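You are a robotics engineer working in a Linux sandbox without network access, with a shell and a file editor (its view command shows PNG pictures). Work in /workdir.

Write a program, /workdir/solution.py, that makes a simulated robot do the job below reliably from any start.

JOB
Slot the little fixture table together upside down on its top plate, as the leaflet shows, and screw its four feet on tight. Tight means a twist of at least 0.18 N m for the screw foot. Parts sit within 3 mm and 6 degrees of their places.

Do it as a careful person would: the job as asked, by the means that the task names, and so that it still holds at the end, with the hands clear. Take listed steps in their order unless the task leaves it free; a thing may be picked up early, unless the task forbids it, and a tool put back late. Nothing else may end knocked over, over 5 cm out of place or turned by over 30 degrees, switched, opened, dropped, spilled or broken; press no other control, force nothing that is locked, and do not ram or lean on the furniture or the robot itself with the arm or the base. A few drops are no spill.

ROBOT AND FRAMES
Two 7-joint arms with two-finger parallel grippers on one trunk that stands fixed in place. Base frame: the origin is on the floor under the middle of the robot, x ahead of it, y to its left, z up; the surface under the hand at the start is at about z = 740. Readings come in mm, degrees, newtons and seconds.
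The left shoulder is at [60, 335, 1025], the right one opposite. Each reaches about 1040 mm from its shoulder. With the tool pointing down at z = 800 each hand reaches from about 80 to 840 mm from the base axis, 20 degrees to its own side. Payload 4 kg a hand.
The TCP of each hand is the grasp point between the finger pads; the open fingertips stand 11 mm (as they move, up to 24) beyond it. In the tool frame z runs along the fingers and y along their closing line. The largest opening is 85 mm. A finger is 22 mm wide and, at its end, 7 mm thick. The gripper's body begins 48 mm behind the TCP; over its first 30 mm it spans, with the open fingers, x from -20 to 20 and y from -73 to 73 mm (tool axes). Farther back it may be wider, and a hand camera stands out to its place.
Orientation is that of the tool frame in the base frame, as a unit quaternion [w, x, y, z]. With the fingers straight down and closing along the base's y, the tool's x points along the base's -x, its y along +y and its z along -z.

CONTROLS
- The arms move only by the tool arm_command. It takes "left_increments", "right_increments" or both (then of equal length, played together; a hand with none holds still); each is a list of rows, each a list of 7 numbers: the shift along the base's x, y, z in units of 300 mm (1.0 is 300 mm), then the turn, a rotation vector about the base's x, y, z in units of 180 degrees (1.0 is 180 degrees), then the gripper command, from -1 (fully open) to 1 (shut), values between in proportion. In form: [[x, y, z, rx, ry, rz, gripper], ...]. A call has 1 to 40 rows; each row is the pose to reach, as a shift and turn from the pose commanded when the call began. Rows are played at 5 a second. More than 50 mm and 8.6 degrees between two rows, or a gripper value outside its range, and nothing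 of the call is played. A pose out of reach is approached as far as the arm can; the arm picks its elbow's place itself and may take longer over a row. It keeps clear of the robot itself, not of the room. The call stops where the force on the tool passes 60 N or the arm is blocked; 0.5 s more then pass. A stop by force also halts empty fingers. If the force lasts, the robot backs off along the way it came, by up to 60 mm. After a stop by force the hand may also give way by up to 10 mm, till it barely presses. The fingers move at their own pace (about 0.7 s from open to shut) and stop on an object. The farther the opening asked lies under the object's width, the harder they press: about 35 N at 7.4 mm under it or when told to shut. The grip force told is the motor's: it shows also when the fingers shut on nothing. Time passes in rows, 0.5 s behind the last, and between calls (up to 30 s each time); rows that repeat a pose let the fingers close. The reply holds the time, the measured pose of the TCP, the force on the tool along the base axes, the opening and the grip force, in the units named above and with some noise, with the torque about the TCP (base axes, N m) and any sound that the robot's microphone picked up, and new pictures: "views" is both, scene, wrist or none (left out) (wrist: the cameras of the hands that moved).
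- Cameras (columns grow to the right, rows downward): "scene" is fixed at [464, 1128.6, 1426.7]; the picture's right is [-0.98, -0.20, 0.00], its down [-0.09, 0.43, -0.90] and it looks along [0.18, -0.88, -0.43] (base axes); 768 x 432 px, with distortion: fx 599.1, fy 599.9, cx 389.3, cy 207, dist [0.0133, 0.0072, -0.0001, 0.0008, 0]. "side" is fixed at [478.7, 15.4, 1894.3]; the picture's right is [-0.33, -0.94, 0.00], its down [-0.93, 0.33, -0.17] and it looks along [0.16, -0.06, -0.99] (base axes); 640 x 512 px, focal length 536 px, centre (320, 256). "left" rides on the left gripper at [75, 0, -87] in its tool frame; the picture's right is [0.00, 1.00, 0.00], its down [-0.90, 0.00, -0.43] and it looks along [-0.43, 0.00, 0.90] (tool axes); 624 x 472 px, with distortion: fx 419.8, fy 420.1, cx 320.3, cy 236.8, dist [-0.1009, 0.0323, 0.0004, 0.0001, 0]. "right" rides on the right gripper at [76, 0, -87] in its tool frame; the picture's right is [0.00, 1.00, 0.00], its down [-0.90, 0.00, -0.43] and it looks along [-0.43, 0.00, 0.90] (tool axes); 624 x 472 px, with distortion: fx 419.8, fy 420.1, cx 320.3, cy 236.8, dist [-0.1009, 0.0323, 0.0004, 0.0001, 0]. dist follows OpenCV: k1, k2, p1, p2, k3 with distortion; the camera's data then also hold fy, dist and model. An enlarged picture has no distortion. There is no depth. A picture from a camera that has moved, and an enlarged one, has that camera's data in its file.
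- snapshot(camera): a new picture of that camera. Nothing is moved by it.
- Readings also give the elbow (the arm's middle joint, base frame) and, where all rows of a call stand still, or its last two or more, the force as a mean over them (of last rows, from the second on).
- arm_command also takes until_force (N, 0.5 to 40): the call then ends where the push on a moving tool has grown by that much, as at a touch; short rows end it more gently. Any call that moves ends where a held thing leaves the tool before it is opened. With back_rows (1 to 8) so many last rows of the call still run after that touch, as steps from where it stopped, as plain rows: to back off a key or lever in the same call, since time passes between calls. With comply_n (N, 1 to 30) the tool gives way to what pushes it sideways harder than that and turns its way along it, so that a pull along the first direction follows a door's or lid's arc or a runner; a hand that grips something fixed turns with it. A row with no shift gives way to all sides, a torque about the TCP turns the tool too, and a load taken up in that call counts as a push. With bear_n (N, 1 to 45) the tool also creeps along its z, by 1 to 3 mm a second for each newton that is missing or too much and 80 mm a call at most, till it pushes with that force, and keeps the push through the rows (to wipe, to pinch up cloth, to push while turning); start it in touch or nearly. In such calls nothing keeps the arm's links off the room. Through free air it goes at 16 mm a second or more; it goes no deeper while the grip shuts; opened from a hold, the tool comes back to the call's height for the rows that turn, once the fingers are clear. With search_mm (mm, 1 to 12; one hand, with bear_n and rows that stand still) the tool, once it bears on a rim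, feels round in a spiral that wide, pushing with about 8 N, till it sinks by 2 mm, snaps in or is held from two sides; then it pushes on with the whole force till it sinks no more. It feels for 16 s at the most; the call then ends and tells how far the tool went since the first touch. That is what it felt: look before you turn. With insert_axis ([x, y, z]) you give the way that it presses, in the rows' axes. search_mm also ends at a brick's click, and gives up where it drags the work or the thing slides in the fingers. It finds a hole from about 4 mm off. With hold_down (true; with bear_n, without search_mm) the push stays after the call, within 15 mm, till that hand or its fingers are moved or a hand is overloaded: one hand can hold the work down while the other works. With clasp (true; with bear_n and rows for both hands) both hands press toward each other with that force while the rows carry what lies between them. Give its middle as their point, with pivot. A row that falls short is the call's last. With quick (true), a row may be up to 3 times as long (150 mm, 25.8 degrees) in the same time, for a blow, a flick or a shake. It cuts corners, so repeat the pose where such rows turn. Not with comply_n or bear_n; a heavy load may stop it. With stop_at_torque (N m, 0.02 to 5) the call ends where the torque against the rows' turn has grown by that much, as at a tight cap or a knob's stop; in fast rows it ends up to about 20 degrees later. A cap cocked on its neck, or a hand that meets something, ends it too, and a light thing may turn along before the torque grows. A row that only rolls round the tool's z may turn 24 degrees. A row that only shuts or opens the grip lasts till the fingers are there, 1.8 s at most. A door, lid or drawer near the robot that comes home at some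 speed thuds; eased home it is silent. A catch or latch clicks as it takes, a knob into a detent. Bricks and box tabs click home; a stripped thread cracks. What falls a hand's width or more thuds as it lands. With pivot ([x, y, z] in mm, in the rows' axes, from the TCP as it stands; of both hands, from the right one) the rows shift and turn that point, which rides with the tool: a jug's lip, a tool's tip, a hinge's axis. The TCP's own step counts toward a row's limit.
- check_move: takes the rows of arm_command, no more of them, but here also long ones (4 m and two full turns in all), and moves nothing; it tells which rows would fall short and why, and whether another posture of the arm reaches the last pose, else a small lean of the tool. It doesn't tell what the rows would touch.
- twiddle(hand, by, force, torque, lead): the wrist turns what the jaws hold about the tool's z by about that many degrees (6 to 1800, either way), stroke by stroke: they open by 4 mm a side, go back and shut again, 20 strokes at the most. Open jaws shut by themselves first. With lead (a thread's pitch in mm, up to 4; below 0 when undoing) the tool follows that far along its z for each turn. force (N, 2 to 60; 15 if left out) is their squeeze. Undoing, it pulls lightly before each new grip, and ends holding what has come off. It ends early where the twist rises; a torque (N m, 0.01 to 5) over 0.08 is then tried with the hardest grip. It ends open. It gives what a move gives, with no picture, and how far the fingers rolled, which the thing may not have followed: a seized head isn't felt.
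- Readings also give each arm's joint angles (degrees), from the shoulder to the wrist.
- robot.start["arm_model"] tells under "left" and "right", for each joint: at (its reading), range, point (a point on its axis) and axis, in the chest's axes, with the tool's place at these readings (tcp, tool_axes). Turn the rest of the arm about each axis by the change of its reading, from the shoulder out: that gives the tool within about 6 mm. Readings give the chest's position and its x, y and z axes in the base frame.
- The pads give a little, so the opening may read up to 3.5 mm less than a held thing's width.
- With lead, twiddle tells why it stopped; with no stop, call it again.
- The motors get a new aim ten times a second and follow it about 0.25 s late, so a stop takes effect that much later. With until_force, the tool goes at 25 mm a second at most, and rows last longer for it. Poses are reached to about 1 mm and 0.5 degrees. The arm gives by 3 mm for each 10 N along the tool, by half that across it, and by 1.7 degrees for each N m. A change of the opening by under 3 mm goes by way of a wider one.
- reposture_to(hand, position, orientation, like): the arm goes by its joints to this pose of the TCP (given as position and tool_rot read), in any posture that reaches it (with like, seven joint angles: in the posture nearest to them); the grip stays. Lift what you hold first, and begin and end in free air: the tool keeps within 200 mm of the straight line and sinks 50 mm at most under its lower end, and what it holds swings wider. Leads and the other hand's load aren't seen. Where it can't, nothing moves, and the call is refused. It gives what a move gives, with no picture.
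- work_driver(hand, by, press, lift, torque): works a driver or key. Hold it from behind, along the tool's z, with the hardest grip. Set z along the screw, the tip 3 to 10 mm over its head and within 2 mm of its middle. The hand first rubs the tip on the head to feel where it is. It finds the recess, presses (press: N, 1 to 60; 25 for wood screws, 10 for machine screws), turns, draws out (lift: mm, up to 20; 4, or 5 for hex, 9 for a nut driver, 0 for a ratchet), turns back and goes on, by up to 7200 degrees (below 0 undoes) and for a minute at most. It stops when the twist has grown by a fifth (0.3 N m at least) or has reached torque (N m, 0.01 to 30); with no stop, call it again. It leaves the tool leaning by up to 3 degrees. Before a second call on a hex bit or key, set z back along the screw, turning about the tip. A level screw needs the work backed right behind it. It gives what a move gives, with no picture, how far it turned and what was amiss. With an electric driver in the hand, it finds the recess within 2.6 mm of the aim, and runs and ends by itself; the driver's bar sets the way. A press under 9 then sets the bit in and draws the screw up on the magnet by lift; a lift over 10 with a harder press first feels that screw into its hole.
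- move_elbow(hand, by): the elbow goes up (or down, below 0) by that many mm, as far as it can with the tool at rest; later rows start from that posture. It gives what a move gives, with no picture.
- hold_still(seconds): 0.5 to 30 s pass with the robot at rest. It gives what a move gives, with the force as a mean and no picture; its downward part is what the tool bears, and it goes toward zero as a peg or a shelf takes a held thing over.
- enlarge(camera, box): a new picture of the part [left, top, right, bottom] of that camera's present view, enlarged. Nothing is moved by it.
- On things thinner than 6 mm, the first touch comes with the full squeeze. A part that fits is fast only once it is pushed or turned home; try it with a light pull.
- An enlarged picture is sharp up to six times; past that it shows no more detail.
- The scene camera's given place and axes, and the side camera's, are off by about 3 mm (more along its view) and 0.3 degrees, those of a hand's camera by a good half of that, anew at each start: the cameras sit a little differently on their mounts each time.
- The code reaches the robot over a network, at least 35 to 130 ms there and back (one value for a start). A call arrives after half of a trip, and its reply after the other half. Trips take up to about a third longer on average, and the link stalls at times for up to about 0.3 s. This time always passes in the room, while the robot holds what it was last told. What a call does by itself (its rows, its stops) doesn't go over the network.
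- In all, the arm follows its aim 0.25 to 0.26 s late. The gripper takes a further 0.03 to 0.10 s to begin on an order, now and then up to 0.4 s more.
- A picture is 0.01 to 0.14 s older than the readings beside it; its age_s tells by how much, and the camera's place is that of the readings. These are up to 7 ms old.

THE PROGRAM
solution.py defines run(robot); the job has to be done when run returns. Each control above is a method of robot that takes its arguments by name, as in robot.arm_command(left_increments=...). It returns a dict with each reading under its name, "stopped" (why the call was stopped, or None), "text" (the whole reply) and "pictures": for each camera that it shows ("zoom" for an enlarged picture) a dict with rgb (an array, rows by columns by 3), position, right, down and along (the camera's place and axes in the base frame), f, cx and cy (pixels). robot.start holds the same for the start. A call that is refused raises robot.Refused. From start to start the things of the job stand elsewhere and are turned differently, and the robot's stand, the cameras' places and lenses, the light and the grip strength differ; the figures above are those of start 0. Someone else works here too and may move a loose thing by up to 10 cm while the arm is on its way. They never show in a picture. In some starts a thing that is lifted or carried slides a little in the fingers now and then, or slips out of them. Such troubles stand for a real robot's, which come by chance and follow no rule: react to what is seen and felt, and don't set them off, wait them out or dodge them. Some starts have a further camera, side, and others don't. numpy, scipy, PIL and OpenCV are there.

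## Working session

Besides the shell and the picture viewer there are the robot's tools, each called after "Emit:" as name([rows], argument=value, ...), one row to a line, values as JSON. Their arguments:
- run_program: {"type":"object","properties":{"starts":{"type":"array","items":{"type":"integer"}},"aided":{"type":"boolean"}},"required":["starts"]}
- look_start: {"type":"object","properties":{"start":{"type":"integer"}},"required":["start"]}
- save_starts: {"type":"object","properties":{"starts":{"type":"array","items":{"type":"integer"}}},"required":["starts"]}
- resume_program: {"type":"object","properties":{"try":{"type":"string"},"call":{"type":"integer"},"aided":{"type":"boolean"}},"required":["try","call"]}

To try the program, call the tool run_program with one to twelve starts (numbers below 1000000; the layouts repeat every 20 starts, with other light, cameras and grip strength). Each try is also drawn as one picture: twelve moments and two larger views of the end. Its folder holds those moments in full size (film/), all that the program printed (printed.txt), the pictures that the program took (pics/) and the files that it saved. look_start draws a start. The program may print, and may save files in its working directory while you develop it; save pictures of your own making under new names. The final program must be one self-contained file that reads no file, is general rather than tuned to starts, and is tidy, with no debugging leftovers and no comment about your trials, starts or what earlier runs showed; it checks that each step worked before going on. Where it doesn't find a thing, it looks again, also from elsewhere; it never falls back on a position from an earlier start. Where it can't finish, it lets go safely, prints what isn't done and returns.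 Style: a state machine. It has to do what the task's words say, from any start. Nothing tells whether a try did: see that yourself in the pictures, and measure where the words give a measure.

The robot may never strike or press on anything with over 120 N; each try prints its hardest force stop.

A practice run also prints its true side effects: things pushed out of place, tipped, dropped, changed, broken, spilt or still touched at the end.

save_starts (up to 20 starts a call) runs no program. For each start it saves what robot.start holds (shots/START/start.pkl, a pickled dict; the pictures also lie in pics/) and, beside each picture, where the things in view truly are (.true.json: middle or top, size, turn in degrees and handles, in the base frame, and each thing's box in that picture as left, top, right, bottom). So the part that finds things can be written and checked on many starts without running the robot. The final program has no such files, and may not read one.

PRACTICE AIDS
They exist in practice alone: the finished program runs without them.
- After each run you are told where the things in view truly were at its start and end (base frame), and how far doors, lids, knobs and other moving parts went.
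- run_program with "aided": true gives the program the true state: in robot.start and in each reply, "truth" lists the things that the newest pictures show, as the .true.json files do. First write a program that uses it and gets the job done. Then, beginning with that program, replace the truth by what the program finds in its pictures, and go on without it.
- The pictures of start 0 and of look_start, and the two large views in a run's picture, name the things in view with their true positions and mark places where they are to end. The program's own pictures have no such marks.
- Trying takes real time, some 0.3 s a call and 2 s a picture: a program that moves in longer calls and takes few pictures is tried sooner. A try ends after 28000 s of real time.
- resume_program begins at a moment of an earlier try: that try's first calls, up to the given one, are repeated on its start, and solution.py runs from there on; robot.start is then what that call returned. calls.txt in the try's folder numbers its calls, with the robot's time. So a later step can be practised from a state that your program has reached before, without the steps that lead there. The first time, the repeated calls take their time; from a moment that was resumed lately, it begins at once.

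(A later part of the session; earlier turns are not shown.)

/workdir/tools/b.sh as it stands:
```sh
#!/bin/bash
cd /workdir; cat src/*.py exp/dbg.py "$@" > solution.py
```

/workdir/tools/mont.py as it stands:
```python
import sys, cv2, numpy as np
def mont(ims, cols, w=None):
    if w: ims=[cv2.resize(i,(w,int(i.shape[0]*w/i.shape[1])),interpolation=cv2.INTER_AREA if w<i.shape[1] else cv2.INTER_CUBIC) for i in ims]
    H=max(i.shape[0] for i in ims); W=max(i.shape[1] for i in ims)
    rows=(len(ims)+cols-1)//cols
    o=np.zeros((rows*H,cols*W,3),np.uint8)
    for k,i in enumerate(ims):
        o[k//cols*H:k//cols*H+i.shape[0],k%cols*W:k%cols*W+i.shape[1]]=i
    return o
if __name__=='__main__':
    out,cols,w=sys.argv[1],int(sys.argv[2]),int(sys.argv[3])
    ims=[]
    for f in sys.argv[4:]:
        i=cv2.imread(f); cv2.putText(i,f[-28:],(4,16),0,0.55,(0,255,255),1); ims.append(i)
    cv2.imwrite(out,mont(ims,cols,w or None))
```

```bash
cd /workdir && sed -n 1,290p src/60_job.py
```

```text
# ---------------------------------------------------------------- the job

MOST_SETBACKS, MOST_ERRANDS, MOST_ATTEMPTS, MOST_STROKES = 14, 200, 5, 18
PITCH = 1.25
STROKE = 210.0
TIGHT = 0.28
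TURNING_HAND = Shape("turning hand", [], [peg(106, -175, -78), peg(75, -92, -15)])


def hook(arm, plate):
    """The pose at which the arm's fingertips stand on the bench behind the plate's far edge."""
    for lean in range(14, 46):
        pose = (plate @ shift(106, 100 * arm.side, -6) @ turn(Z, 180) @ turn(Y, lean) @ DOWN
                @ shift(HALF_PAD, 0, -finger_reach(30)))
        if np.isfinite(arm.strain(raised(pose, HOVER))):
            break
    return pose


def building_site(arms, plate):
    """The plate's pose once it is near enough for a hand to stand upright over each of its corners."""
    tools = np.array([shift(x, y, 140) @ DOWN for x, y in CORNERS])
    far_rib = shift(LONG_RIB_X[0], 0, 70)
    for pull in range(0, 160, 2):
        site = plate @ shift(-pull)
        corners = np.min([arm.posture(site @ tools)[0] for arm in arms], axis=0)
        leaning = [arm.posture(site @ far_rib @ turn(X, -30 * arm.side) @ DOWN)[0] for arm in arms]
        if max(*corners, *leaning) < LONGEST_STRETCH - 18:
            break
    return site


def stroke(start, axis, degrees):
    """Rows that turn the tool from the start down a thread round the upright through the axis point."""
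    return [shift(*axis) @ shift(z=-PITCH * angle / 360) @ turn(Z, -angle) @ shift(*-axis) @ start
            for angle in np.linspace(0, degrees, int(abs(degrees) / 22) + 2)]


def wound_back(arm, poses):
    """That one of the tool's poses which leaves the wrist a full stroke."""
    return np.argmin(abs(arm.posture(poses)[2] + STROKE / 2))


class Job:
    """The state machine.  Each state is a method that does its step, checks it and gives the next state."""

    def __init__(self, robot):
        self.rig = Rig(robot)
        self.arms = self.rig.arms
        self.bench = Bench()
        self.mover = Mover(self.arms, self.bench)
        self.home = None
        self.trouble_spot = None
        self.view_is_stale = True
        self.setbacks = self.fumbles = self.errands = self.pulls = 0
        self.planner = self.transfer = self.seat = self.slack_foot = None

    def run(self):
        state, most_filled = self.survey, 0
        while state:
            try:
                state = state()
            except Setback as setback:
                print(f"Setback: {setback}.")
                self.setbacks += 1
                if state == self.finish:
                    break
                state = self.recover if self.setbacks < MOST_SETBACKS + MOST_ATTEMPTS else self.finish
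            if len(self.bench.filled) > most_filled:
                most_filled, self.setbacks = len(self.bench.filled), 0
                for arm in self.arms:
                    arm.dead_ends.clear()
        self.report()

    def report(self):
        for shape in HANDLING:
            if self.bench.open_seats(shape):
                print(f"Not done: {len(self.bench.open_seats(shape))} x {shape.name} not fitted.")
        if self.slack_foot is not None:
            print("Not done: a screw foot is not tight.")

    @property
    def carrier(self):
        return next((arm for arm in self.arms if arm.held), None)

    @property
    def site(self):
        """Where the table is built: where its plate lies, unless that has yet to be drawn near."""
        plate = self.bench.plate
        if self.bench.filled or self.pulls >= MOST_ATTEMPTS:
            return plate
        site = building_site(self.arms, plate @ turn(Z, heading(self.home) - heading(plate)))
        return site if length(site[:3, 3] - plate[:3, 3]) > 10 else plate

    @property
    def pull(self):
        return length(self.site[:3, 3] - self.bench.plate[:3, 3])

    def corridor(self):
        """The room that the table takes up, on its way nearer and while it is built."""
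        half = self.pull / 2
        return Thing(Shape("corridor", [], [block(100 + half, 150, -6, 110, -half)]), self.bench.plate)

    # ------------------------------------------------------------ looking

    def survey(self):
        """Look over the bench and find everything on it."""
        bench = self.bench
        pictures = self.mover.sweep()
        for arm in self.arms:
            arm.wood = wood_colour([picture for picture in pictures if picture.arm is arm])
        if not bench.follow_table(pictures, guesses=[find_board(PLATE, pictures, [])]):
            raise Setback("the top plate is not to be seen")
        if self.home is None:
            bench.fixtures = list(filter(None, [find_leaflet(pictures, bench.things())]))
            pictures += self.align_cameras(pictures)
            self.home = bench.plate
        if all(SEATS[number].shape is LONG_RIB for number in bench.filled):
            bench.filled = frozenset(number for number in bench.filled if bench.is_seated(number, pictures))
        self.find_parts(pictures)
        self.count_fallen_into_place()
        self.view_is_stale = False
        return self.choose

    def find_parts(self, pictures):
        """Take stock, with close looks at what is doubtful and a second sweep for what is missing."""
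        bench, visited = self.bench, []
        spots = [] if self.trouble_spot is None else [self.trouble_spot]
        for attempt in range(3):
            for spot in spots:
                if all(length(spot - earlier) > 70 for earlier in visited):
                    pictures += self.mover.look(self.mover.nearer_arm(spot), spot)
                    visited.append(spot)
            bench.take_stock(pictures)
            spots = [part.middle for part in bench.loose
                     if part.doubtful and all(length(part.middle - earlier) > 70 for earlier in visited)]
            if not attempt and any(map(bench.missing, HANDLING)):
                pictures += self.mover.sweep()
            elif not spots:
                break

    def align_cameras(self, earlier=()):
        """Calibrate both hands' cameras on the plate; gives the pictures taken for it."""
        bench = self.bench
        pictures = [picture for arm in self.arms for picture in self.mover.look(arm, bench.plate[:3, 3])]
        bench.plate = calibrate(self.arms, bench.plate, [*earlier, *pictures], bench.loose)
        return pictures

    def count_fallen_into_place(self):
        bench = self.bench
        for part in list(bench.loose):
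            for number in bench.open_seats(part.shape) if part.shape is not FOOT else []:
                goals = turns_of(part.shape, bench.plate @ SEATS[number].pose)
                misses = length(carry(goals, part.shape.spine) - carry(part.pose, part.shape.spine))
                if misses.max(axis=1).min() < 3:
                    bench.loose.remove(part)
                    bench.filled |= {number}

    def side_pictures(self, worker, part):
        """Pictures of a part at the worker's hand from both cameras."""
        return [worker.other.picture(carry(part.pose, part.shape.corners(40))), worker.picture()]

    def measure_hold(self, arm, pictures):
        """Find how the part sits in the fingers, where it may have slid."""
        shape, others, tool = arm.held.shape, self.bench.things(), arm.pose
        freedom = in_axes(tool, [5, 0.3, 5, 0.1 if arm.grasp.square else 8, 0.1 if shape is FOOT else 5, 0.3])
        swing = 0 if shape is FOOT else min(6.0, 400 / length(shape.high))
        fits = [fit(shape, arm.load.pose, pictures, others, freedom)]
        for span in (7, 14, 28):
            steps = grid_of_steps(in_axes(tool, [span, 0, min(span, 12), 0, swing * span / 10, 0])[::2], (21, 11, 9))
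            fits.append(fit(shape, slide_onto(shape, arm.load.pose, pictures, others, steps), pictures, others, freedom))
            best = max(fits, key=lambda each: each[1] - 0.01 * length(each[0][:3, 3] - arm.load.middle))
            if best[1] > PLAIN or span > length(shape.high) / 2:
                break
        if best[1] < SURE:
            raise Setback(f"the {shape.name} does not show in the {arm.name} hand as it should")
        arm.held.pose = inverse(tool) @ best[0]

    # ------------------------------------------------------------ deciding

    def choose(self):
        """Decide what comes next: clearing the way, bringing the plate near, or the next seat."""
        bench = self.bench
        self.errands += 1
        if self.errands > MOST_ERRANDS:
            return self.finish
        if self.view_is_stale:
            return self.survey
        if self.slack_foot is not None:
            return self.tighten
        if not bench.open_seats():
            return self.push_back
        self.seat = bench.open_seats()[0]
        shape = SEATS[self.seat].shape
        parts = self.parts_in_the_way()
        if not parts and self.pull:
            return self.draw_near
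        parts = parts or [part for part in bench.loose if part.shape is shape]
        if not parts:
            raise Setback(f"no {shape.name} is to be seen")
        neighbours = [other for other in bench.loose if other.shape in (LEG, FOOT)
                      and any(0 < length(other.middle - part.middle) < 150 for part in parts)]
        if self.plan(parts, None if self.pull else shape) or self.plan(neighbours, None):
            return self.fetch
        self.trouble_spot = parts[0].middle
        raise Setback(f"no hand can take the {parts[0].shape.name}")

    def parts_in_the_way(self):
        """Loose parts where the table is to be, where the hands pull it, or leaning on other parts."""
        bench, corridor = self.bench, self.corridor()
        hooks = [hook(arm, bench.plate) for arm in self.arms]
        flat_parts = [part for part in bench.loose if part.shape not in (LEG, FOOT)]
        return [part for part in bench.loose
                if clearance(part.shape.skin(), part.pose, [corridor], 50.0)[0] < (40 if part.shape is LEG else 10)
                or self.pull and clearance(hand_skin(30), hooks, [part]).min() < 5
                or part not in flat_parts and clearance(part.shape.skin(4.0), part.pose, flat_parts)[0] < 4]

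    def plan(self, parts, due):
        """Settle on the cheapest transfer of one of the parts; those not of the due shape go aside."""
        plate, planners = self.site, []
        for part in parts:
            seats = [self.seat] if part.shape is due else self.bench.open_seats(part.shape)
            planners.append(Planner(self.arms, self.bench, part, [plate @ SEATS[number].pose for number in seats],
                                    self.keep_out(), part.shape is not due))
        for self.planner in sorted(planners, key=Planner.outlook):
            self.transfer = self.planner.transfer(self.planner.picking)
            if self.transfer:
                return True
        return False

    def keep_out(self):
        hooks = [Thing(hand_shape(30), hook(arm, self.bench.plate)) for arm in self.arms if self.pull]
        return [self.corridor(), *hooks]

    def deliver(self):
        """Decide where the part in the hand goes; after two setbacks with it, it is set down first."""
        hold = self.planner.hold_of(self.carrier)
        self.transfer = self.planner.transfer(hold) if self.fumbles < 2 else self.planner.way_out(hold)
        if self.transfer is None:
            raise Setback(f"there is no place for the {self.carrier.held.shape.name}")
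        if self.transfer.rest is not None:
            return self.set_down
        if self.transfer.meeting is not None:
            return self.hand_over
        return self.start_thread if self.carrier.held.shape is FOOT else self.slot_in

    # ------------------------------------------------------------ moving the plate

    def draw_near(self):
        """Pull the plate into reach by its far edge, with both hands."""
        bench, site = self.bench, self.site
        self.pulls += 1
        way = step_between(bench.plate, site @ shift(-13))
        plates = [nudged(bench.plate, way * share) for share in np.linspace(0, 1, int(length(way) / 4) + 2)]
        routes = {}
        for arm in self.arms:
            start = hook(arm, bench.plate)
            self.mover.travel(arm, raised(start, HOVER), 30)
            if not arm.move(raised(start, -8), pace=3, until_force=3):
                raise Setback("a hand does not feel the bench behind the plate")
            ground = arm.aim[2, 3] - start[2, 3]
            routes[arm] = [raised(start, ground - 4), *(raised(hook(arm, plate), ground - 8) for plate in plates),
                           *(raised(hook(arm, site @ shift(back)), ground + back) for back in (-8, -4, 0, 3))]
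        self.rig.play(routes)
        for arm in self.arms:
            arm.lift(70)
        guesses, middle = plates[::-3], site[:3, 3]
        if not bench.follow_table(self.mover.look(self.mover.nearer_arm(middle), middle, ROUND[2:3]), (), guesses):
            raise Setback("the plate is not where it was pulled to")
        if not self.pull:
            self.align_cameras()
        return self.choose

    def push_back(self):
        """Push the finished table back to where its plate lay."""
        bench = self.bench
        if self.home[0, 3] - bench.plate[0, 3] < 3:
            return self.finish
        touch = (shift(LONG_RIB_X[-1] - 2, 0, 14) @ turn(Z, 180) @ turn(Y, 6) @ DOWN
                 @ shift(-HALF_PAD, 0, -finger_reach(WIDEST)))
        arm = self.mover.nearer_arm(bench.plate[:3, 3])
        ready = bench.plate @ shift(-10) @ touch
        self.mover.park(arm.other)
        self.mover.travel(arm, raised(ready, 60), WIDEST)
        if arm.move(ready, pace=5, until_force=8):
            raise Setback("the hand met something on its way down to push the table")
        goal = self.home @ touch
        stopped = arm.move(bench.plate @ touch, goal, pace=5, until_force=40)
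```

```bash
cd /workdir && sed -n 291,530p src/60_job.py; cat exp/dbg.py
```

```text
        for _ in range(MOST_ATTEMPTS):
            lag = step_between(arm.pose, goal) * [1, 1, 0, 0, 0, 1]
            if stopped or length(lag) < 1:
                break
            stopped = arm.move(nudged(arm.aim, 0.8 * lag), pace=3, until_force=30)
        bench.plate = nudged(self.home, step_between(goal, arm.pose) * [1, 1, 0, 0, 0, 1])
        self.home = bench.plate
        arm.move(bench.plate @ shift(-10) @ touch, pace=8)
        arm.lift(120)
        return self.finish

    # ------------------------------------------------------------ moving the parts

    def fetch(self):
        """Go to the chosen part, see that it is still there, and pick it up."""
        part, arm, grasp = self.planner.part, self.transfer.arm, self.transfer.grasp
        self.trouble_spot, expected = part.middle, part.pose
        self.mover.travel(arm, arm.within_reach(part.pose @ grasp.pose @ BACKED_OFF), grasp.opening)
        if not self.bench.follow_part(part, [arm.picture()]):
            raise Setback(f"the {part.shape.name} is no longer where it was seen")
        if length(step_between(expected, part.pose)) > 4:
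            return self.choose
        self.bench.loose.remove(part)
        self.fumbles = 0
        self.take(arm, part, grasp, grasp.thin)
        arm.lift(45)
        return self.deliver

    def take(self, arm, part, grasp, feel):
        """Shut the hand on the part; with feel, as low as the ground beside it allows."""
        tool = part.pose @ grasp.pose
        self.bench.mishaps.append(tool)
        stopped = arm.move(tool @ shift(z=-40), tool @ shift(z=6 * grasp.thin), pace=5, until_force=4 if feel else 9)
        if stopped and carry(inverse(tool), arm.pose[:3, 3])[2] < -4:
            raise Setback(f"the {arm.name} hand met something on its way to the {part.shape.name}")
        if stopped:
            arm.move(arm.aim @ shift(z=finger_reach(grasp.opening) - finger_reach(grasp.width)))
        arm.grip(0)
        arm.grasp = grasp
        if not -max(2.0, grasp.width / 8) < arm.width - grasp.width < (3 if grasp.square else 10):
            arm.let_go()
            raise Setback(f"the {arm.name} hand has not got hold of the {part.shape.name}")
        self.bench.mishaps.pop()
        arm.held = Thing(part.shape, inverse(grasp.pose))
        arm.held.pose[::2, 3] = (inverse(arm.pose) @ part.pose)[::2, 3]

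    def hand_over(self):
        """Pass the part to the other hand."""
        giver, taker, grasp = self.carrier, self.carrier.other, self.transfer.second
        self.mover.travel(giver, self.transfer.meeting @ giver.grasp.pose)
        self.mover.travel(taker, self.transfer.meeting @ grasp.pose @ BACKED_OFF, grasp.opening + 10)
        self.measure_hold(giver, [taker.picture(), giver.picture()])
        self.take(taker, giver.load, grasp, False)
        giver.let_go()
        self.mover.park(giver)
        return self.deliver

    def set_down(self):
        """Leave the part at its rest on the bench."""
        arm = self.carrier
        part, tool = Thing(arm.held.shape, self.transfer.rest), self.transfer.rest @ inverse(arm.held.pose)
        self.mover.travel(arm, arm.within_reach(raised(tool, 2 * HOVER)))
        arm.move(arm.within_reach(raised(tool, -HOVER)), pace=4, until_force=5)
        self.bench.loose.append(part)
        self.trouble_spot = part.middle
        arm.let_go()
        if not self.bench.follow_part(part, [arm.picture()], 16.0):
            raise Setback(f"the {part.shape.name} did not stay as it was set down")
        return self.choose

    # ------------------------------------------------------------ fitting the parts

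    def line_up(self, arm, place, keep_out=()):
        """Hold the part just over where it enters its place on the plate, going by both cameras."""
        bench, entry = self.bench, HANDLING[arm.held.shape].entry
        self.mover.travel(arm, arm.within_reach(raised(bench.plate @ place, entry + HOVER) @ inverse(arm.held.pose)))
        self.mover.watch(arm, arm.load, [Thing(shape, arm.pose) for shape in keep_out])
        for _ in range(MOST_ATTEMPTS):
            pictures = self.side_pictures(arm, arm.load)
            if not bench.follow_table(pictures, [arm.load]):
                raise Setback("the table is no longer where it was")
            self.measure_hold(arm, pictures)
            over = raised(bench.plate @ place, entry + 6)
            if length(step_between(arm.load.pose, over)[:5]) < 2:
                break
            if arm.move(over @ inverse(arm.held.pose), pace=5, until_force=9):
                raise Setback(f"the {arm.held.shape.name} met something over its seat")
            arm.trim(0.5)
        return bench.plate @ place @ inverse(arm.held.pose)

    def slot_in(self):
        """Lower the part into its seat, feeling for the way in where it catches, and let go."""
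        arm, bench = self.carrier, self.bench
        shape = arm.held.shape
        entry = HANDLING[shape].entry
        place = min(turns_of(shape, SEATS[self.seat].pose), key=lambda way: (
            arm.strain(bench.plate @ way @ arm.grasp.pose)
            + 100 * (not has_room(arm.grasp, bench.plate @ way, bench.things()))))
        for _ in range(MOST_ATTEMPTS):
            tool = self.line_up(arm, place)
            arm.move(raised(tool, entry + 3), raised(tool, -6), pace=2.5, until_force=8)
            if self.is_home(arm, place):
                return self.release
            arm.play([arm.aim] * 2, bear_n=11, search_mm=3, insert_axis=[0, 0, -1])
            if self.is_home(arm, place):
                return self.release
            arm.aim = arm.pose
            arm.lift(entry + HOVER - rise(arm.load, bench.plate @ place))
            arm.trim()
        raise Setback(f"the {shape.name} does not go into its seat")

    def is_home(self, arm, place):
        """Whether the hand's height and the pictures agree that the held part is down in its seat."""
        if rise(arm.load, self.bench.plate @ place) > 4.5:
            return False
        pictures = self.side_pictures(arm, arm.load)
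        return self.bench.follow_table(pictures, [arm.load]) and self.bench.is_seated(self.seat, pictures)

    def release(self):
        """Let go of the seated part and see that it stays."""
        arm = self.carrier
        part = arm.load
        self.trouble_spot = part.middle
        self.bench.filled |= {self.seat}
        arm.let_go()
        if not self.bench.is_seated(self.seat, self.side_pictures(arm, part)):
            self.bench.filled -= {self.seat}
            self.bench.loose.append(part)
            raise Setback(f"the {part.shape.name} did not stay in its seat")
        return self.choose

    def start_thread(self):
        """Set the foot on its stud and give it the first stroke."""
        arm, bench = self.carrier, self.bench
        entry = HANDLING[FOOT].entry
        for attempt in range(MOST_ATTEMPTS):
            places = np.array([SEATS[self.seat].pose @ turn(Z, yaw) for yaw in range(0, 360, 10)])
            place = places[wound_back(arm, bench.plate @ places @ inverse(arm.held.pose))]
            tool = self.line_up(arm, place, [TURNING_HAND])
            goal = bench.plate @ place
            arm.move(raised(tool, entry + 3), raised(tool, entry - 8), pace=2.5, until_force=5)
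            if attempt:
                arm.play([arm.aim] * 2, bear_n=5, search_mm=3)
                arm.aim = arm.pose
            arm.play(stroke(raised(arm.aim, -3), goal[:3, 3], STROKE), stop_at_torque=0.15)
            self.measure_hold(arm, self.side_pictures(arm, arm.load))
            off = step_between(goal, arm.load.pose)
            if length(off[:2]) < 3 and off[2] < entry - 2:
                bench.filled |= {self.seat}
                self.slack_foot = self.seat
                arm.let_go()
                return self.tighten
            arm.lift(HOVER)
            arm.trim()
        raise Setback("the screw foot does not take on its stud")

    def tighten(self):
        """Screw the foot down, stroke by stroke, till it is tight."""
        foot = Thing(FOOT, self.bench.plate @ SEATS[self.slack_foot].pose)
        self.trouble_spot = foot.middle
        tools = np.array([foot.pose @ shift(z=finger_reach(34) - 4) @ turn(Z, yaw) @ DOWN for yaw in range(0, 360, 10)])
        arm = min(self.arms, key=lambda each: each.strain(tools).min() + length(each.aim[:3, 3] - foot.middle) / 30)
        start = tools[wound_back(arm, tools)]
        self.mover.travel(arm, arm.within_reach(start @ BACKED_OFF), 46)
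        start = start @ turn(Z, -STROKE / 2 - arm.roll)
        if arm.move(raised(start, 25), start, pace=6, until_force=9):
            raise Setback("the hand met something on its way to the screw foot")
        self.mover.watch(arm, foot, [Thing(TURNING_HAND, start)])
        for _ in range(MOST_STROKES):
            arm.grip(0)
            if arm.width < 28:
                break
            if arm.play(stroke(start, foot.middle, STROKE), stop_at_torque=0.12) and self.pull_tight(arm):
                break
            arm.opening = 46
            turned = heading(inverse(start @ turn(Z, STROKE / 2)) @ arm.aim) + STROKE / 2
            arm.play([arm.aim] + stroke(start, foot.middle, turned)[::-1])
        tight = arm.reading("torque")[2] > TIGHT
        arm.grip(52)
        arm.lift(50)
        if not (tight and self.bench.is_seated(self.slack_foot, self.side_pictures(arm, foot))):
            raise Setback("the screw foot has not come down tight")
        self.slack_foot = None
        return self.choose

    @staticmethod
    def pull_tight(arm):
        """Turn on by small steps; tells whether the twist has reached and kept its measure."""
        firm = 0
        for _ in range(18):
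            arm.play([arm.aim @ turn(Z, 0.6 if firm else 3.0)] * 3)
            firm = firm + 1 if arm.reading("torque")[2] > TIGHT else 0
            if firm == 2:
                return True
        return False

    # ------------------------------------------------------------ setbacks and the end

    def recover(self):
        """Get the hands clear after a setback; then go on with the part in the hand, or look again."""
        self.view_is_stale = True
        self.fumbles += 1
        for arm in self.arms:
            arm.trim()
            if arm.opening == 0 and not arm.held:
                self.trouble_spot = np.r_[arm.pose[:2, 3], BENCH_HEIGHT + 20]
                arm.grip(min(arm.width + 18, WIDEST))
            if not arm.held and clearance(arm.skin(), arm.pose, self.mover.obstacles(arm))[0] < 10:
                arm.move(arm.within_reach(arm.aim @ BACKED_OFF), pace=12)
        arm = self.carrier
        if arm is None:
            return self.survey if self.setbacks < MOST_SETBACKS else self.finish
        if self.fumbles >= MOST_ATTEMPTS:
            return self.lay_down
        if clearance(arm.skin(), arm.pose, self.bench.obstacles())[0] < 10:
            arm.lift(45)
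        self.planner = self.planner.anew()
        return self.deliver

    def lay_down(self):
        """With no better way left, lower the part where it is till it touches, and let go."""
        arm = self.carrier
        self.trouble_spot = np.r_[arm.pose[:2, 3], BENCH_HEIGHT + 20]
        arm.move(arm.within_reach(raised(arm.aim, BENCH_HEIGHT - arm.aim[2, 3])), pace=5, until_force=5)
        arm.let_go()
        return self.survey

    def finish(self):
        """Leave the hands empty and clear of the work."""
        if self.carrier:
            self.lay_down()
        for arm in self.arms:
            self.mover.park(arm)


def run(robot):
    Job(robot).run()


# ================= development only
import pickle as _pickle, time as _time, builtins as _b, traceback as _tb, os as _os, resource as _res
np.set_printoptions(suppress=True, precision=1, linewidth=200)
_T0=_time.time(); _LOGF=open('log.txt','w'); _N=[2]; _META=open('meta.pkl','wb'); _J=[None]; _TRUTH=[None]
def print(*a):
    _b.print(*a,file=_LOGF); _LOGF.flush()
def pp(T):
    t=angle_between(T[:3,2],Z)
    return '[%.1f %.1f %.1f y%.0f'%(*T[:3,3],heading(T))+(' t%.0f>%.0f]'%(t,np.degrees(np.arctan2(T[1,2],T[0,2]))) if t>.5 else ']')
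def _dump(*a): _pickle.dump(a,_META); _META.flush()
def _wrap(owner,name):
    def deco(f):
        old=getattr(owner,name)
        def new(*a,**k): return f(old,*a,**k)
        new.__name__=name; setattr(owner,name,new)
    return deco
@_wrap(Rig,'call')
def _(old,self,control,**a):
    _N[0]+=1; s=old(self,control,**a); r=self.readings
    h=a.get('hand') or ('left' if 'left_increments' in a else 'right')
    extra=[l[:260].replace("; the commanded pose now lies on the row's line, as far along as the tool got",'').replace('the force on the tool changed by as much as was asked','touch').replace('; the commanded pose is now the measured one','') for l in r['text'].split('\n') if not l.startswith(('left_','right_','chest','t:','truth')) and 'joints allow' not in l]
    if control=='move_elbow': extra=[]
    o={k:(len(v) if 'incr' in k else v) for k,v in a.items() if k not in('hand','position','orientation','like','insert_axis')}
    A=self.arms[h=='right']
    print('   #%d'%_N[0],h[0],'t%.0f'%r['t'],' '.join('%s=%s'%('n' if 'incr' in k else k[:6],v) for k,v in o.items()),np.array(r[h+'_position']),'F',np.rint(r[h+'_force']).astype(int),'Tz',r[h+'_torque'][2],'w',r[h+'_grip_width'],'J',np.rint(r[h+'_joint angles']).astype(int),'s%d'%A.swivel,*extra)
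    _dump('call',_N[0],{k:v for k,v in r.items() if k not in('pictures','text')})
    return s
@_wrap(Mover,'clear_way')
def _(old,self,arm,goal,o):
    r=old(arm,goal,o)
    if r is None: print('  WARN no way',arm.name,pp(arm.aim),pp(goal))
    return r
@_wrap(Mover,'unwind')
def _(old,self,arm):
    if _N[0]>40: print('  WARN unwind',arm.name,arm.joints.round())
    old(self,arm)
@_wrap(Arm,'picture')
def _(old,self,*a,**k):
    _N[0]+=1; p=old(self,*a,**k)
    if p is None: return p
    p.n=_N[0]
    cv2.imwrite('p%d.jpg'%p.n,p.rgb[:,:,::-1],[cv2.IMWRITE_JPEG_QUALITY,96,cv2.IMWRITE_JPEG_SAMPLING_FACTOR,0x111111])
    _dump('pic',p.n,dict(arm=self.name,f=p.focal,cx=p.centre[0]+.5,cy=p.centre[1]+.5,pose=p.pose,wood=self.wood,hands=[(a.width,a.pose) for a in (self,self.other)],world=_world(),truth=_TRUTH[0]))
    print('   #%d'%p.n,self.name[0],'picture')
    return p
def _world():
    j=_J[0]; b=j.bench; t=lambda L:[(x.shape.name,x.pose) for x in L]
    return dict(plate=b.plate,filled=b.filled,fixtures=t(b.fixtures),loose=t(b.loose),loads=t([a.load for a in j.arms if a.held]))
def _state(name):
    @_wrap(Job,name)
    def _(old,self):
        _J[0]=self
        print('STATE',name,'#%d'%_N[0],'seat',self.seat,'t%.0f real%.0f cpu%.0f mem%d'%(self.rig.readings['t'],_time.time()-_T0,_time.process_time(),_res.getrusage(0).ru_maxrss/1000))
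        _dump('state',_N[0],dict(name=name,world=_world(),ground=self.bench.inland.astype(np.float16) if name=='choose' else None,home=self.home,slack=self.slack_foot,arms=[(a.mount,a.wood,a.opening,a.aim) for a in self.arms],spot=self.trouble_spot))
        if _stop(self,name): raise SystemExit
        r=old(self)
        if name=='survey':
            for t in self.bench.things(): print('  thing',t.shape.name,pp(t.pose))
        if name in('choose','deliver') and self.transfer and r.__name__ in('fetch','set_down','hand_over'):
            t=self.transfer; P=self.planner.part
            print('  PLAN',P.shape.name,pp(P.pose),t.arm.name,'grasp',pp(t.grasp.pose),'c%.1f'%t.grasp.cost,'rest '+pp(t.rest) if t.rest is not None else 'MEET '+pp(t.meeting) if t.meeting is not None else 'seat')
        return r
for _n in 'survey choose deliver draw_near push_back fetch hand_over set_down slot_in release start_thread tighten recover lay_down finish'.split(): _state(_n)
_S=[]
_fit=fit
def fit(*a,**k):
    r=_fit(*a,**k); _S.append(r); return r
def _sup(): return ' '.join('%.2f'%s for _,s in _S[-6:])
@_wrap(Bench,'follow_table')
def _(old,self,*a,**k):
    _S.clear(); p=self.plate; r=old(self,*a,**k); print('  table',r,_sup(),pp(self.plate) if r else '',step_between(p,self.plate)[[0,1,5]] if p is not None else ''); return r
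@_wrap(Bench,'follow_part')
def _(old,self,part,*a,**k):
    _S.clear(); p=part.pose; r=old(self,part,*a,**k); print('  part',part.shape.name,r,_sup(),step_between(p,part.pose)); return r
@_wrap(Bench,'is_seated')
def _(old,self,n,*a,**k):
    _S.clear(); r=old(self,n,*a,**k); print('  seated',n,r,_sup(),step_between(self.plate@SEATS[n].pose,_S[-1][0]) if _S else ''); return r
@_wrap(Job,'measure_hold')
def _(old,self,arm,*a,**k):
    _S.clear(); p=arm.held.pose
    try: old(self,arm,*a,**k)
    finally: print('  hold',_sup(),step_between(p,arm.held.pose))
@_wrap(Job,'align_cameras')
def _(old,self,*a,**k):
    m=[x.mount for x in self.arms]; r=old(self,*a,**k); print('  mounts',*[np.round(step_between(p,x.mount),2).tolist() for p,x in zip(m,self.arms)],pp(self.bench.plate)); return r
def _stop(job,name): return False
def _prepare(job): pass
def run(robot):
    class Spy:
        def __getattr__(s,n): return getattr(robot,n)
        def check_move(s,**k):
            r=robot.check_move(**k); _N[0]+=1
            if 'short' in r['text']: print('  WARN check',r['text'].split('\n')[0][-200:].split('(',1)[-1][:90])
            return r
        def enlarge(s,**k):
            r=robot.enlarge(**k); _TRUTH[0]=r.get('truth'); return r
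    j=None
    try:
        j=Job(Spy()); _J[0]=j; _prepare(j); j.run()
    except SystemExit: pass
    except Exception: print(_tb.format_exc()); _b.print(_tb.format_exc()[-600:])
    _b.print('filled',len(j.bench.filled),'setbacks',j.setbacks,'t',j.rig.readings['t'],'real %.0f cpu %.0f'%(_time.time()-_T0,_time.process_time()))
_search=search; _op=opacity; _ju=judge; _C=[]
def judge(*a,**k):
    r=_ju(*a,**k); _C.append([*r]); return r
def opacity(*a):
    r=_op(*a); _C[-1].append(r); return r
_st=steadiness
def steadiness(*a):
    r=_st(*a); _C[-1][2]*=r; return r
def search(shape,*a,**k):
    _C.clear(); L=_search(shape,*a,**k); C=[c for c in _C if len(c)==3]
    g=sorted([c for c in C if all(length(c[0][:3,3]-p.middle)>25 for p in L)],key=lambda c:-c[1]*c[2])[:2]
    print('  SEARCH',shape.name,*['%s %.2f'%(pp(p.pose),max([0]+[c[1]*c[2] for c in C if length(c[0][:3,3]-p.middle)<25])) for p in L],'| next',*['(%d %d %.2f*%.2f)'%(*c[0][:2,3],c[1],c[2]) for c in g]); return L
MOST_SETBACKS=8
```

```bash
cd /workdir && tools/b.sh; cat tools/lib.py; cat tools/stock; cat tools/sum; cat tools/see; cat tools/mocks; cat exp/mock.py
```

```text
import pickle,sys,os,glob,json,time,types
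W='/workdir/'
for f in sorted(glob.glob(W+'src/*.py')): exec(compile(open(f).read(),f,'exec'))
np.set_printoptions(suppress=True, precision=2, linewidth=200)
sys.path.insert(0,W+'tools')
from mont import mont
SH={s.name:s for s in (LONG_RIB,CROSS_RIB,LEG,BAR,FOOT,LONG_RACK,CROSS_RACK,LEAFLET)}
def rundir(n): return glob.glob(W+'runs/%03d_*'%n)[0] if isinstance(n,int) else W+'runs/%03d_start%d'%n if isinstance(n,tuple) else n
def meta(n):
    out=[]
    with open(rundir(n)+'/meta.pkl','rb') as f:
        while True:
            try: out.append(pickle.load(f))
            except Exception: break
    return out
def pp(T): return '[%.1f %.1f %.1f y%.1f z%s]'%(*T[:3,3],heading(T),np.round(T[:3,2],2).tolist())
def drawn(pic,things,others=(),scale=1,colour=(0,0,255)):
    im=cv2.resize(pic.rgb[:,:,::-1],None,fx=scale,fy=scale,interpolation=cv2.INTER_CUBIC)
    for t in things:
        e=pic.edges_shown(t,[o for o in [*things,*others] if o is not t])
        for u in pic.project(carry(t.pose,e[:,0])): cv2.circle(im,tuple(np.rint((u+.5)*scale-.5).astype(int)),0 if scale==1 else 1,colour,-1)
    return im
def show(ims,cols=2,w=None): cv2.imwrite(W+'v/a.png',mont(ims,cols,w))
def bench_of(w):
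    b=Bench(); t=lambda L:[Thing(SH[n],p) for n,p in L]
    b.plate,b.filled,b.fixtures,b.loose,b.loads=w['plate'],w['filled'],t(w['fixtures']),t(w['loose']),t(w['loads']); return b
def pics(n,only=None):
    "pictures; mount and wood are those of the last picture loaded of each arm"
    out={}; arms={s:types.SimpleNamespace(name=s,mount=None,wood=WOOD_RGB) for s in ('left','right')}
    arms['left'].other,arms['right'].other=arms['right'],arms['left']
    for kind,k,d in meta(n):
        if kind=='pic' and (only is None or k in only):
            a=arms[d['arm']]; (a.width,a.pose),(w,p)=d['hands']; a.other.hand=Thing(hand_shape(w),p); a.mount=inverse(a.pose)@d['pose']; a.wood=d.get('wood',WOOD_RGB)
            d['rgb']=cv2.imread(rundir(n)+'/p%d.jpg'%k)[:,:,::-1].copy()
            p=out[k]=Picture(d,a); p.n=k; p.truth=d.get('truth')
            if 'world' in d: p.bench=bench_of(d['world'])
    return out
PAL=np.array([[80,0,80],[90,140,190],[60,160,40],[0,0,220],[0,0,0],[130,130,130],[255,255,255],[180,255,255]],np.uint8)
def truth(start): return json.load(open(W+'shots/%d/pics/000_scene.true.json'%(start%20)))['things']
def fake_arms(run):
    "arms good for planning"
    rd=next(d for k,n,d in meta(run) if k=='call'); rig=types.SimpleNamespace(readings=rd); arms=[]
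    for name,side in (('left',1),('right',-1)):
        a=Arm.__new__(Arm); a.rig,a.name,a.side=rig,name,side; a.shoulder=np.array([60,335.*side,1025])+np.array(rd['chest position'])-[0,0,1025]; a.held=None; arms.append(a)
    rig.arms=tuple(arms); return rig.arms
def tool_at(rd,h):
    T=shift(*rd[h+'_position']); T[:3,:3]=Rotation.from_quat(np.roll(rd[h+'_tool_rot'],-1)).as_matrix(); return T
#!/usr/bin/env python3
"stock RUN:START ... : redo the first survey offline"
exec(open('/workdir/tools/lib.py').read())
_o=opacity; _j=judge; LOG=[]
def judge(*a,**k):
    r=_j(*a,**k); LOG.append([a[0],*r,1]); return r
def opacity(t,*a):
    r=_o(t,*a); LOG[-1][3]=r; LOG[-1].append('c'); return r
_s=steadiness
def steadiness(*a):
    r=_s(*a); LOG[-1][3]*=r; return r
for a in sys.argv[1:]:
    r,s=map(int,a.split(':')); M=meta((r,s)); end=min([n for k,n,d in M if k=='state' and d['name']=='choose']+[999])
    P=list(pics((r,s),range(end+1)).values()); arms=[P[0].arm,P[0].arm.other]; t=time.time(); LOG.clear()
    for a in arms: a.wood=wood_colour([p for p in P if p.arm is a])
    B=Bench(); B.plate=calibrate(arms,find_board(PLATE,P,[]),P,[]); B.take_stock(P)
    out=[]
    for q in truth(s):
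        c=[p for p in B.loose if p.shape.name==q['name']]
        d=min([length(carry(p.pose,[0,0,9*(p.shape is LEG)-2.75*(p.shape is LONG_RIB)])-q['centre']) for p in c]+[999])
        if d>3: out.append('%s@%s off %.0f'%(q['name'],q['centre'],d))
    print(r,s,'%.0fs'%(time.time()-t),'missing',[B.missing(x) for x in HANDLING],out)
    for sh in (LEG,FOOT):
        C=[c for c in LOG if c[0] is sh and len(c)==5]; L=[p for p in B.loose if p.shape is sh]
        g=sorted([c for c in C if all(length(c[1][:3,3]-p.middle)>35 for p in L)],key=lambda c:-c[2]*c[3])[:2]
        print('    ',*['(%d %d t%d %.2f)'%(*p.middle[:2],angle_between(p.pose[:3,2],Z),max(c[2]*c[3] for c in C if length(c[1][:3,3]-p.middle)<35)) for p in L],'| next',*['(%d %d %.2f*%.2f)'%(*c[1][:2,3],c[2],c[3]) for c in g])
#!/usr/bin/env python3
"sum RUN [START..]: setbacks with the plan before and the searches after"
import sys,glob,re
for d in sorted(glob.glob('/workdir/runs/%03d_*'%int(sys.argv[1]))) if sys.argv[1].isdigit() else sys.argv[1:2]:
    if sys.argv[2:] and d.split('start')[-1] not in sys.argv[2:]: continue
    print('==',d.split('/')[-1]); plan=n='';last=''; S=[]
    for l in open(d+'/log.txt'):
        l=re.sub(r'(\d)\.\d(?=[ \]])',r'\1',l.strip())
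        if l.startswith('#'): n=l.split()[0]
        if l.startswith('SEARCH'): S=[s for s in S if s[:12]!=l[:12]]+[l]
        if l.startswith('STATE choose'):
            if last:
                for s in S: print('    ',s[:170])
            S=[]
        if l.startswith('PLAN'):
            plan=l
            if 'MEET' in l and st=='deliver': print('  ',l[:150]); plan=''
        if l.startswith('STATE'): st=l.split()[1]
        if re.search('Setback|Not done|Error|File |WARN|out of reach|heard',l):
            if plan and 'Setback' in l: print('  ',plan[:150]); plan=''
            if l!=last: print(n,st,l[:110] if l[0]!='#' else l.split(']')[-1][:100])
            last=l
#!/usr/bin/env python3
"see RUN START width n n n : pictures with the model drawn on them"
exec(open('/workdir/tools/lib.py').read())
r,s,w,*ns=map(int,sys.argv[1:]); P=pics((r,s),ns)
ims=[drawn(P[n],P[n].bench.things()+P[n].bench.loads) for n in ns]
for i,n in zip(ims,ns): cv2.putText(i,str(n),(4,20),0,.7,(0,255,255),2)
show(ims,min(len(ims),max(2,1300//w)),w)
#!/bin/bash
# mocks RUN:START[:CALL] ..
cd /workdir; export OMP_NUM_THREADS=1 OPENBLAS_NUM_THREADS=1
printf '%s\n' "$@" | xargs -P2 -I{} bash -c 'a={}; set -- ${a//:/ }; o=$(python3 exp/mock.py $@ 2>&1 | tail -1); echo "$a $o elbows $(grep -c by= /tmp/mock$2/log.txt)
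$(tools/sum /tmp/mock$2 | tail -n +2 | cut -c1-140 | head -${N:-8})"' | grep .
"logic test: mock.py RUN START (world from that run's first choose)"
exec(open('/workdir/tools/lib.py').read())
r,s=map(int,sys.argv[1:3])
if r==19:
    P=list(pics((19,s)).values()); arms=[P[0].arm,P[-1].arm]
    for a in arms: a.wood=wood_colour([p for p in P if p.arm is a])
    B=Bench(); B.plate=calibrate(arms,find_board(PLATE,P,[]),P,[]); B.take_stock(P)
elif r==0:
    d=pickle.load(open(W+'worlds/%d.pkl'%s,'rb')); B=bench_of(d); B.inland=d['ground']*(100. if d['ground'].dtype==bool else 1.)
else:
    d=[m[2] for m in meta((r,s)) if m[0]=='state' and m[2]['name']=='choose' and m[1]>=int((sys.argv+[0])[3])][0]; B=bench_of(d['world']); B.inland=d['ground']*(100. if d['ground'].dtype==bool else 1.)
os.makedirs('/tmp/mock%d'%s,exist_ok=True); os.chdir('/tmp/mock%d'%s)
class Robot:
    class Refused(Exception): pass
    def __init__(self):
        self.start=pickle.load(open(W+'shots/%d/start.pkl'%(s%20),'rb')); self.r=dict(self.start); self.strokes=0
        self.M={n:{k:np.array(v) for k,v in m.items()} for n,m in self.start['arm_model'].items() if n in('left','right')}; self.q={n:m['at'] for n,m in self.M.items()}
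    def snapshot(self,camera): return self.start
    def fk(self,n,q):
        m=self.M[n]; T=shift(*self.start['chest position']); ax=[];pt=[]
        for a,p,d in zip(m['axis'],m['point'],q-m['at']):
            ax.append(T[:3,:3]@a); pt.append(T[:3,:3]@p+T[:3,3]); R=turn(a,d); R[:3,3]=p-R[:3,:3]@p; T=T@R
        E=shift(*m['tcp']); E[:3,:3]=m['tool_axes'].T; T=T@E; ax=np.array(ax); pt=np.array(pt)
        return T,np.c_[np.radians(np.cross(ax,T[:3,3]-pt)),ax].T,pt
    def body(self,n,q):
        T,_,p=self.fk(n,q); return np.r_[np.linspace(p[1],p[3],14),np.linspace(p[3],p[5],14),np.linspace(p[5],carry(T,[0,0,-110]),9)]
    def put(self,n,q):
        T,_,p=self.fk(n,q); self.q[n]=q; self.r[n+'_position']=T[:3,3].tolist(); self.r[n+'_tool_rot']=np.roll(Rotation.from_matrix(T[:3,:3]).as_quat(),1).tolist()
        self.r[n+'_joint angles']=q.tolist(); self.r[n+'_elbow']=p[3].tolist()
    def ik(self,n,q0,G):
        q=q0; lo,hi=self.M[n]['range'].T; w=np.array([.3,.3,.3,1,1,1])
        for _ in range(12):
            T,J,_p=self.fk(n,q); e=step_between(T,G)*w; J=J*w[:,None]
            if length(e)<.02: break
            for _ in range(2):
                d=J.T@np.linalg.solve(J@J.T+1e-3*np.eye(6),e); J=J*~((q>=hi)&(d>0)|(q<=lo)&(d<0))
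            q=np.clip(q+d*min(1,15/max(abs(d).max(),1e-9)),lo,hi)
        o='left' if n=='right' else 'right'
        if length(self.body(n,q)[:,None]-self.body(o,self.q[o])).min()<86: return q0,'other arm'
        return q,'limit' if length(e)>1 else ''
    def run_rows(self,n,rows):
        q=self.q[n]; T0=T=self.fk(n,q)[0]; why=''
        for row in rows:
            N=nudged(T0,np.array(row[:6])*ROW_UNITS); d=step_between(T,N); T=N
            if length(d[:3])>50 or length(d[3:])>(24 if length(np.cross(unit(d[3:]),T[:3,2]))<.02 else 8.6): raise self.Refused('row too long %s'%d)
            q,w=self.ik(n,q,T); why=why or w
        return q,T,why
    def check_move(self,**k):
        (n,rows),=k.items(); q,T,why=self.run_rows(n.split('_')[0],rows); return dict(text='fall short %s %s'%(why,q.round()) if why else 'ok')
    def reposture_to(self,hand,like,**k):
        self.r=dict(self.r,stopped=None,text='',t=self.r['t']+3); self.put(hand,np.array(like)); return self.r
    def move_elbow(self,hand,by):
        self.r=dict(self.r,stopped=None,text='',t=self.r['t']+2); A=_J[0].arms[hand=='right']; G=A.pose
        for _ in range(80):
            if abs(A.swivel)<15: break
            q=self.q[hand]; nul=np.linalg.svd(self.fk(hand,q)[1])[2][-1]*4
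            q,why=self.ik(hand,np.clip(max(q+nul,q-nul,key=lambda x:self.fk(hand,x)[2][3,2]),*self.M[hand]['range'].T),G)
            if why: break
            self.put(hand,q)
        return self.r
    def arm_command(self,until_force=None,stop_at_torque=None,**k):
        self.r=dict(self.r,stopped=None,text='')
        for n in ('left','right'):
            rows=k.get(n+'_increments')
            if not rows: continue
            A=_J[0].arms[n=='right']; q,T,why=self.run_rows(n,rows)
            if why: self.r['text']='out of reach '+why
            if q[5]<5<=self.q[n][5]: self.r['text']+='WARN flip'
            if until_force in (3,4,5,8) and not (until_force==8 and not A.held): q=self.ik(n,q,raised(T,{3:8,4:3,5:8,8:6}[until_force]))[0]; self.r['stopped']='touch'
            if stop_at_torque==.12:
                self.strokes+=1
                if self.strokes%2==0: self.r['stopped']='torque'; self.r[n+'_torque']=[0,0,.3]
            self.put(n,q); w=(1-rows[-1][6])/2*85; j=_J[0]
            self.r[n+'_grip_width']=round(w,1) if w>0 else A.grasp.width if A.held else 34 if j.slack_foot is not None else (j.transfer.second if A.other.held else j.transfer.grasp).width
        self.r['t']+=.2*len(k.get('left_increments') or k.get('right_increments'))+.6
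        return self.r
def survey(self):
    if self.home is None:
        self.mover.sweep(); self.bench.__dict__.update(B.__dict__); self.home=B.plate; self.align_cameras()
    self.view_is_stale=False
    return self.choose
Job.survey=survey
Arm.picture=lambda *a:None
calibrate=lambda arms,plate,*a:plate
def ft(self,p,o=(),g=()):
    if len(g): self.plate=g[0]@shift(10)
    return True
Bench.follow_table=ft; Bench.follow_part=Bench.is_seated=lambda *a:True; Job.measure_hold=lambda *a:None
exec(open(W+'exp/dbg.py').read())
MOST_SETBACKS=4
run(Robot())
```

```bash
cd /workdir && tools/sum 22 2 4 | cut -c1-260 | head -120
```

```text
== 022_start2
   PLAN stub leg [745 387 780 y-59] left grasp [-0 -1 33 y90 t170>90] c0 seat
#385 choose Setback: no stub leg is to be seen.
     SEARCH stub leg | next (685 -7 0.56*0.56) (684 -18 0.58*0.54)
     SEARCH screw foot | next (516 50 0.41*0.87) (551 11 0.42*0.62)
     SEARCH stub leg | next (685 -7 0.59*0.50) (684 -18 0.58*0.50)
     SEARCH screw foot | next (516 46 0.44*0.82) (551 -121 0.45*0.66)
     SEARCH stub leg | next (556 -27 0.55*0.49) (555 2 0.51*0.52)
     SEARCH screw foot | next (516 40 0.45*0.64) (551 -122 0.44*0.64)
     SEARCH stub leg | next (555 0 0.62*0.57) (615 53 0.58*0.60)
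     SEARCH screw foot | next (517 51 0.42*0.97) (587 -99 0.44*0.58)
#650 survey Setback: reposture_to was refused: it found no way there; nothing moved.
     SEARCH stub leg | next (559 -104 0.57*0.52) (556 -117 0.55*0.52)
     SEARCH screw foot | next (515 45 0.49*0.87) (514 26 0.50*0.77)
#718 choose Setback: no stub leg is to be seen.
     SEARCH stub leg | next (556 0 0.59*0.53) (556 -8 0.59*0.51)
     SEARCH screw foot | next (586 -6 0.47*0.70) (551 -12 0.41*0.76)
#776 finish Not done: 1 x stub leg not fitted.
#776 finish Not done: 2 x tie bar not fitted.
#776 finish Not done: 4 x screw foot not fitted.
== 022_start4
#124 set_down  84 right hand out of reach, approached as far as the arm can: row 6 (row 6: the arm would meet the 
#125 set_down  84 right hand out of reach, approached as far as the arm can: row 1 (row 1: the arm would meet the 
   PLAN stub leg [536 159 754 y-77 t90>164] right grasp [-19 0 35 y-0 t120>-0] c5 rest [540 468 780 y30]
#125 set_down Setback: reposture_to was refused: it found no way there; nothing moved.
#127 set_down  84 right hand out of reach, approached as far as the arm can: row 1 (row 1: the arm would meet the 
#128 set_down  84 right hand out of reach, approached as far as the arm can: row 1 (row 1: the arm would meet the 
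   PLAN stub leg [536 159 754 y-77 t90>164] right grasp [-19 0 35 y-0 t120>-0] c5 rest [540 468 780 y30]
#128 set_down Setback: reposture_to was refused: it found no way there; nothing moved.
#130 set_down  84 right hand out of reach, approached as far as the arm can: row 1 (row 1: the arm would meet the 
#131 set_down  84 right hand out of reach, approached as far as the arm can: row 1 (row 1: the arm would meet the 
   PLAN stub leg [536 159 754 y-77 t90>164] right grasp [-19 0 35 y-0 t120>-0] c5 rest [540 468 780 y30]
#131 set_down Setback: reposture_to was refused: it found no way there; nothing moved.
#133 set_down  84 right hand out of reach, approached as far as the arm can: row 1 (row 1: the arm would meet the 
#134 set_down  84 right hand out of reach, approached as far as the arm can: row 1 (row 1: the arm would meet the 
   PLAN stub leg [536 159 754 y-77 t90>164] right grasp [-19 0 35 y-0 t120>-0] c5 rest [540 468 780 y30]
#134 set_down Setback: reposture_to was refused: it found no way there; nothing moved.
#136 set_down  84 right hand out of reach, approached as far as the arm can: row 1 (row 1: the arm would meet the 
#137 set_down  84 right hand out of reach, approached as far as the arm can: row 1 (row 1: the arm would meet the 
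   PLAN stub leg [536 159 754 y-77 t90>164] right grasp [-19 0 35 y-0 t120>-0] c5 rest [540 468 780 y30]
#137 set_down Setback: reposture_to was refused: it found no way there; nothing moved.
     SEARCH stub leg [531 157 759 y63 t89>-22] 0.45 | next (791 264 0.36*0.82) (563 260 0.30*0.83)
     SEARCH screw foot [716 -483 754 y120 t37>-80] 0.69 | next (1025 -605 0.37*1.00) (1049 -605 0.33*1.00)
   PLAN stub leg [532 156 759 y64 t89>-22] right grasp [-19 0 35 y-0 t120>-0] c5 rest [540 468 780 y30]
#215 set_down Setback: the stub leg did not stay as it was set down.
     SEARCH long rib | next (713 304 0.35*1.00) (647 304 0.35*1.00)
     SEARCH stub leg | next (538 466 0.48*0.80) (627 293 0.37*0.90)
     SEARCH screw foot [716 -483 755 y86 t45>-91] 0.74 | next (648 376 0.24*1.00) (648 376 0.23*0.96)
   PLAN long rib [679 271 778 y1] left grasp [0 0 20 y0 t180>0] c0 seat
#372 choose Setback: no long rib is to be seen.
     SEARCH long rib [687 -10 766 y89 t1>3] 0.59 | next (686 -44 0.48*1.00) (687 20 0.47*1.00)
     SEARCH stub leg | next (703 -26 0.42*0.60) (704 -23 0.40*0.62)
     SEARCH screw foot [717 -483 755 y89 t42>-93] 0.76 | next (606 81 0.37*0.65) (698 -42 0.39*0.61)
   PLAN stub leg [552 343 785 y80 t1>-176] left grasp [0 0 31 y-90 t180>90] c0 seat
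#645 choose Setback: no stub leg is to be seen.
     SEARCH stub leg | next (575 52 0.51*0.75) (574 52 0.49*0.75)
     SEARCH screw foot [717 -484 755 y88 t43>-93] 0.74 | next (571 36 0.40*0.81) (571 36 0.39*0.82)
     SEARCH stub leg | next (574 52 0.46*0.78) (574 23 0.46*0.75)
     SEARCH screw foot [717 -484 755 y88 t43>-94] 0.69 | next (570 35 0.39*0.87) (697 24 0.48*0.70)
     SEARCH stub leg | next (575 -67 0.51*0.76) (575 23 0.50*0.77)
     SEARCH screw foot [717 -484 755 y87 t47>-83] 0.74 | next (698 -60 0.43*0.83) (699 29 0.42*0.79)
     SEARCH stub leg | next (574 -44 0.48*0.71) (574 23 0.47*0.71)
     SEARCH screw foot [717 -484 755 y90 t48>-85] 0.69 | next (571 57 0.43*0.75) (571 35 0.43*0.73)
     SEARCH stub leg | next (575 51 0.52*0.77) (574 52 0.49*0.78)
     SEARCH screw foot [717 -484 755 y88 t43>-93] 0.71 | next (570 32 0.40*0.91) (604 -82 0.42*0.84)
     SEARCH stub leg | next (575 39 0.45*0.77) (574 52 0.45*0.77)
     SEARCH screw foot [717 -484 755 y86 t48>-84] 0.75 | next (571 55 0.42*0.80) (571 39 0.40*0.83)
     SEARCH stub leg | next (575 47 0.51*0.74) (574 52 0.46*0.74)
     SEARCH screw foot [717 -484 755 y86 t43>-92] 0.73 | next (571 32 0.40*0.91) (571 32 0.41*0.89)
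#1103 finish Not done: 1 x stub leg not fitted.
#1103 finish Not done: 2 x tie bar not fitted.
#1103 finish Not done: 4 x screw foot not fitted.
```

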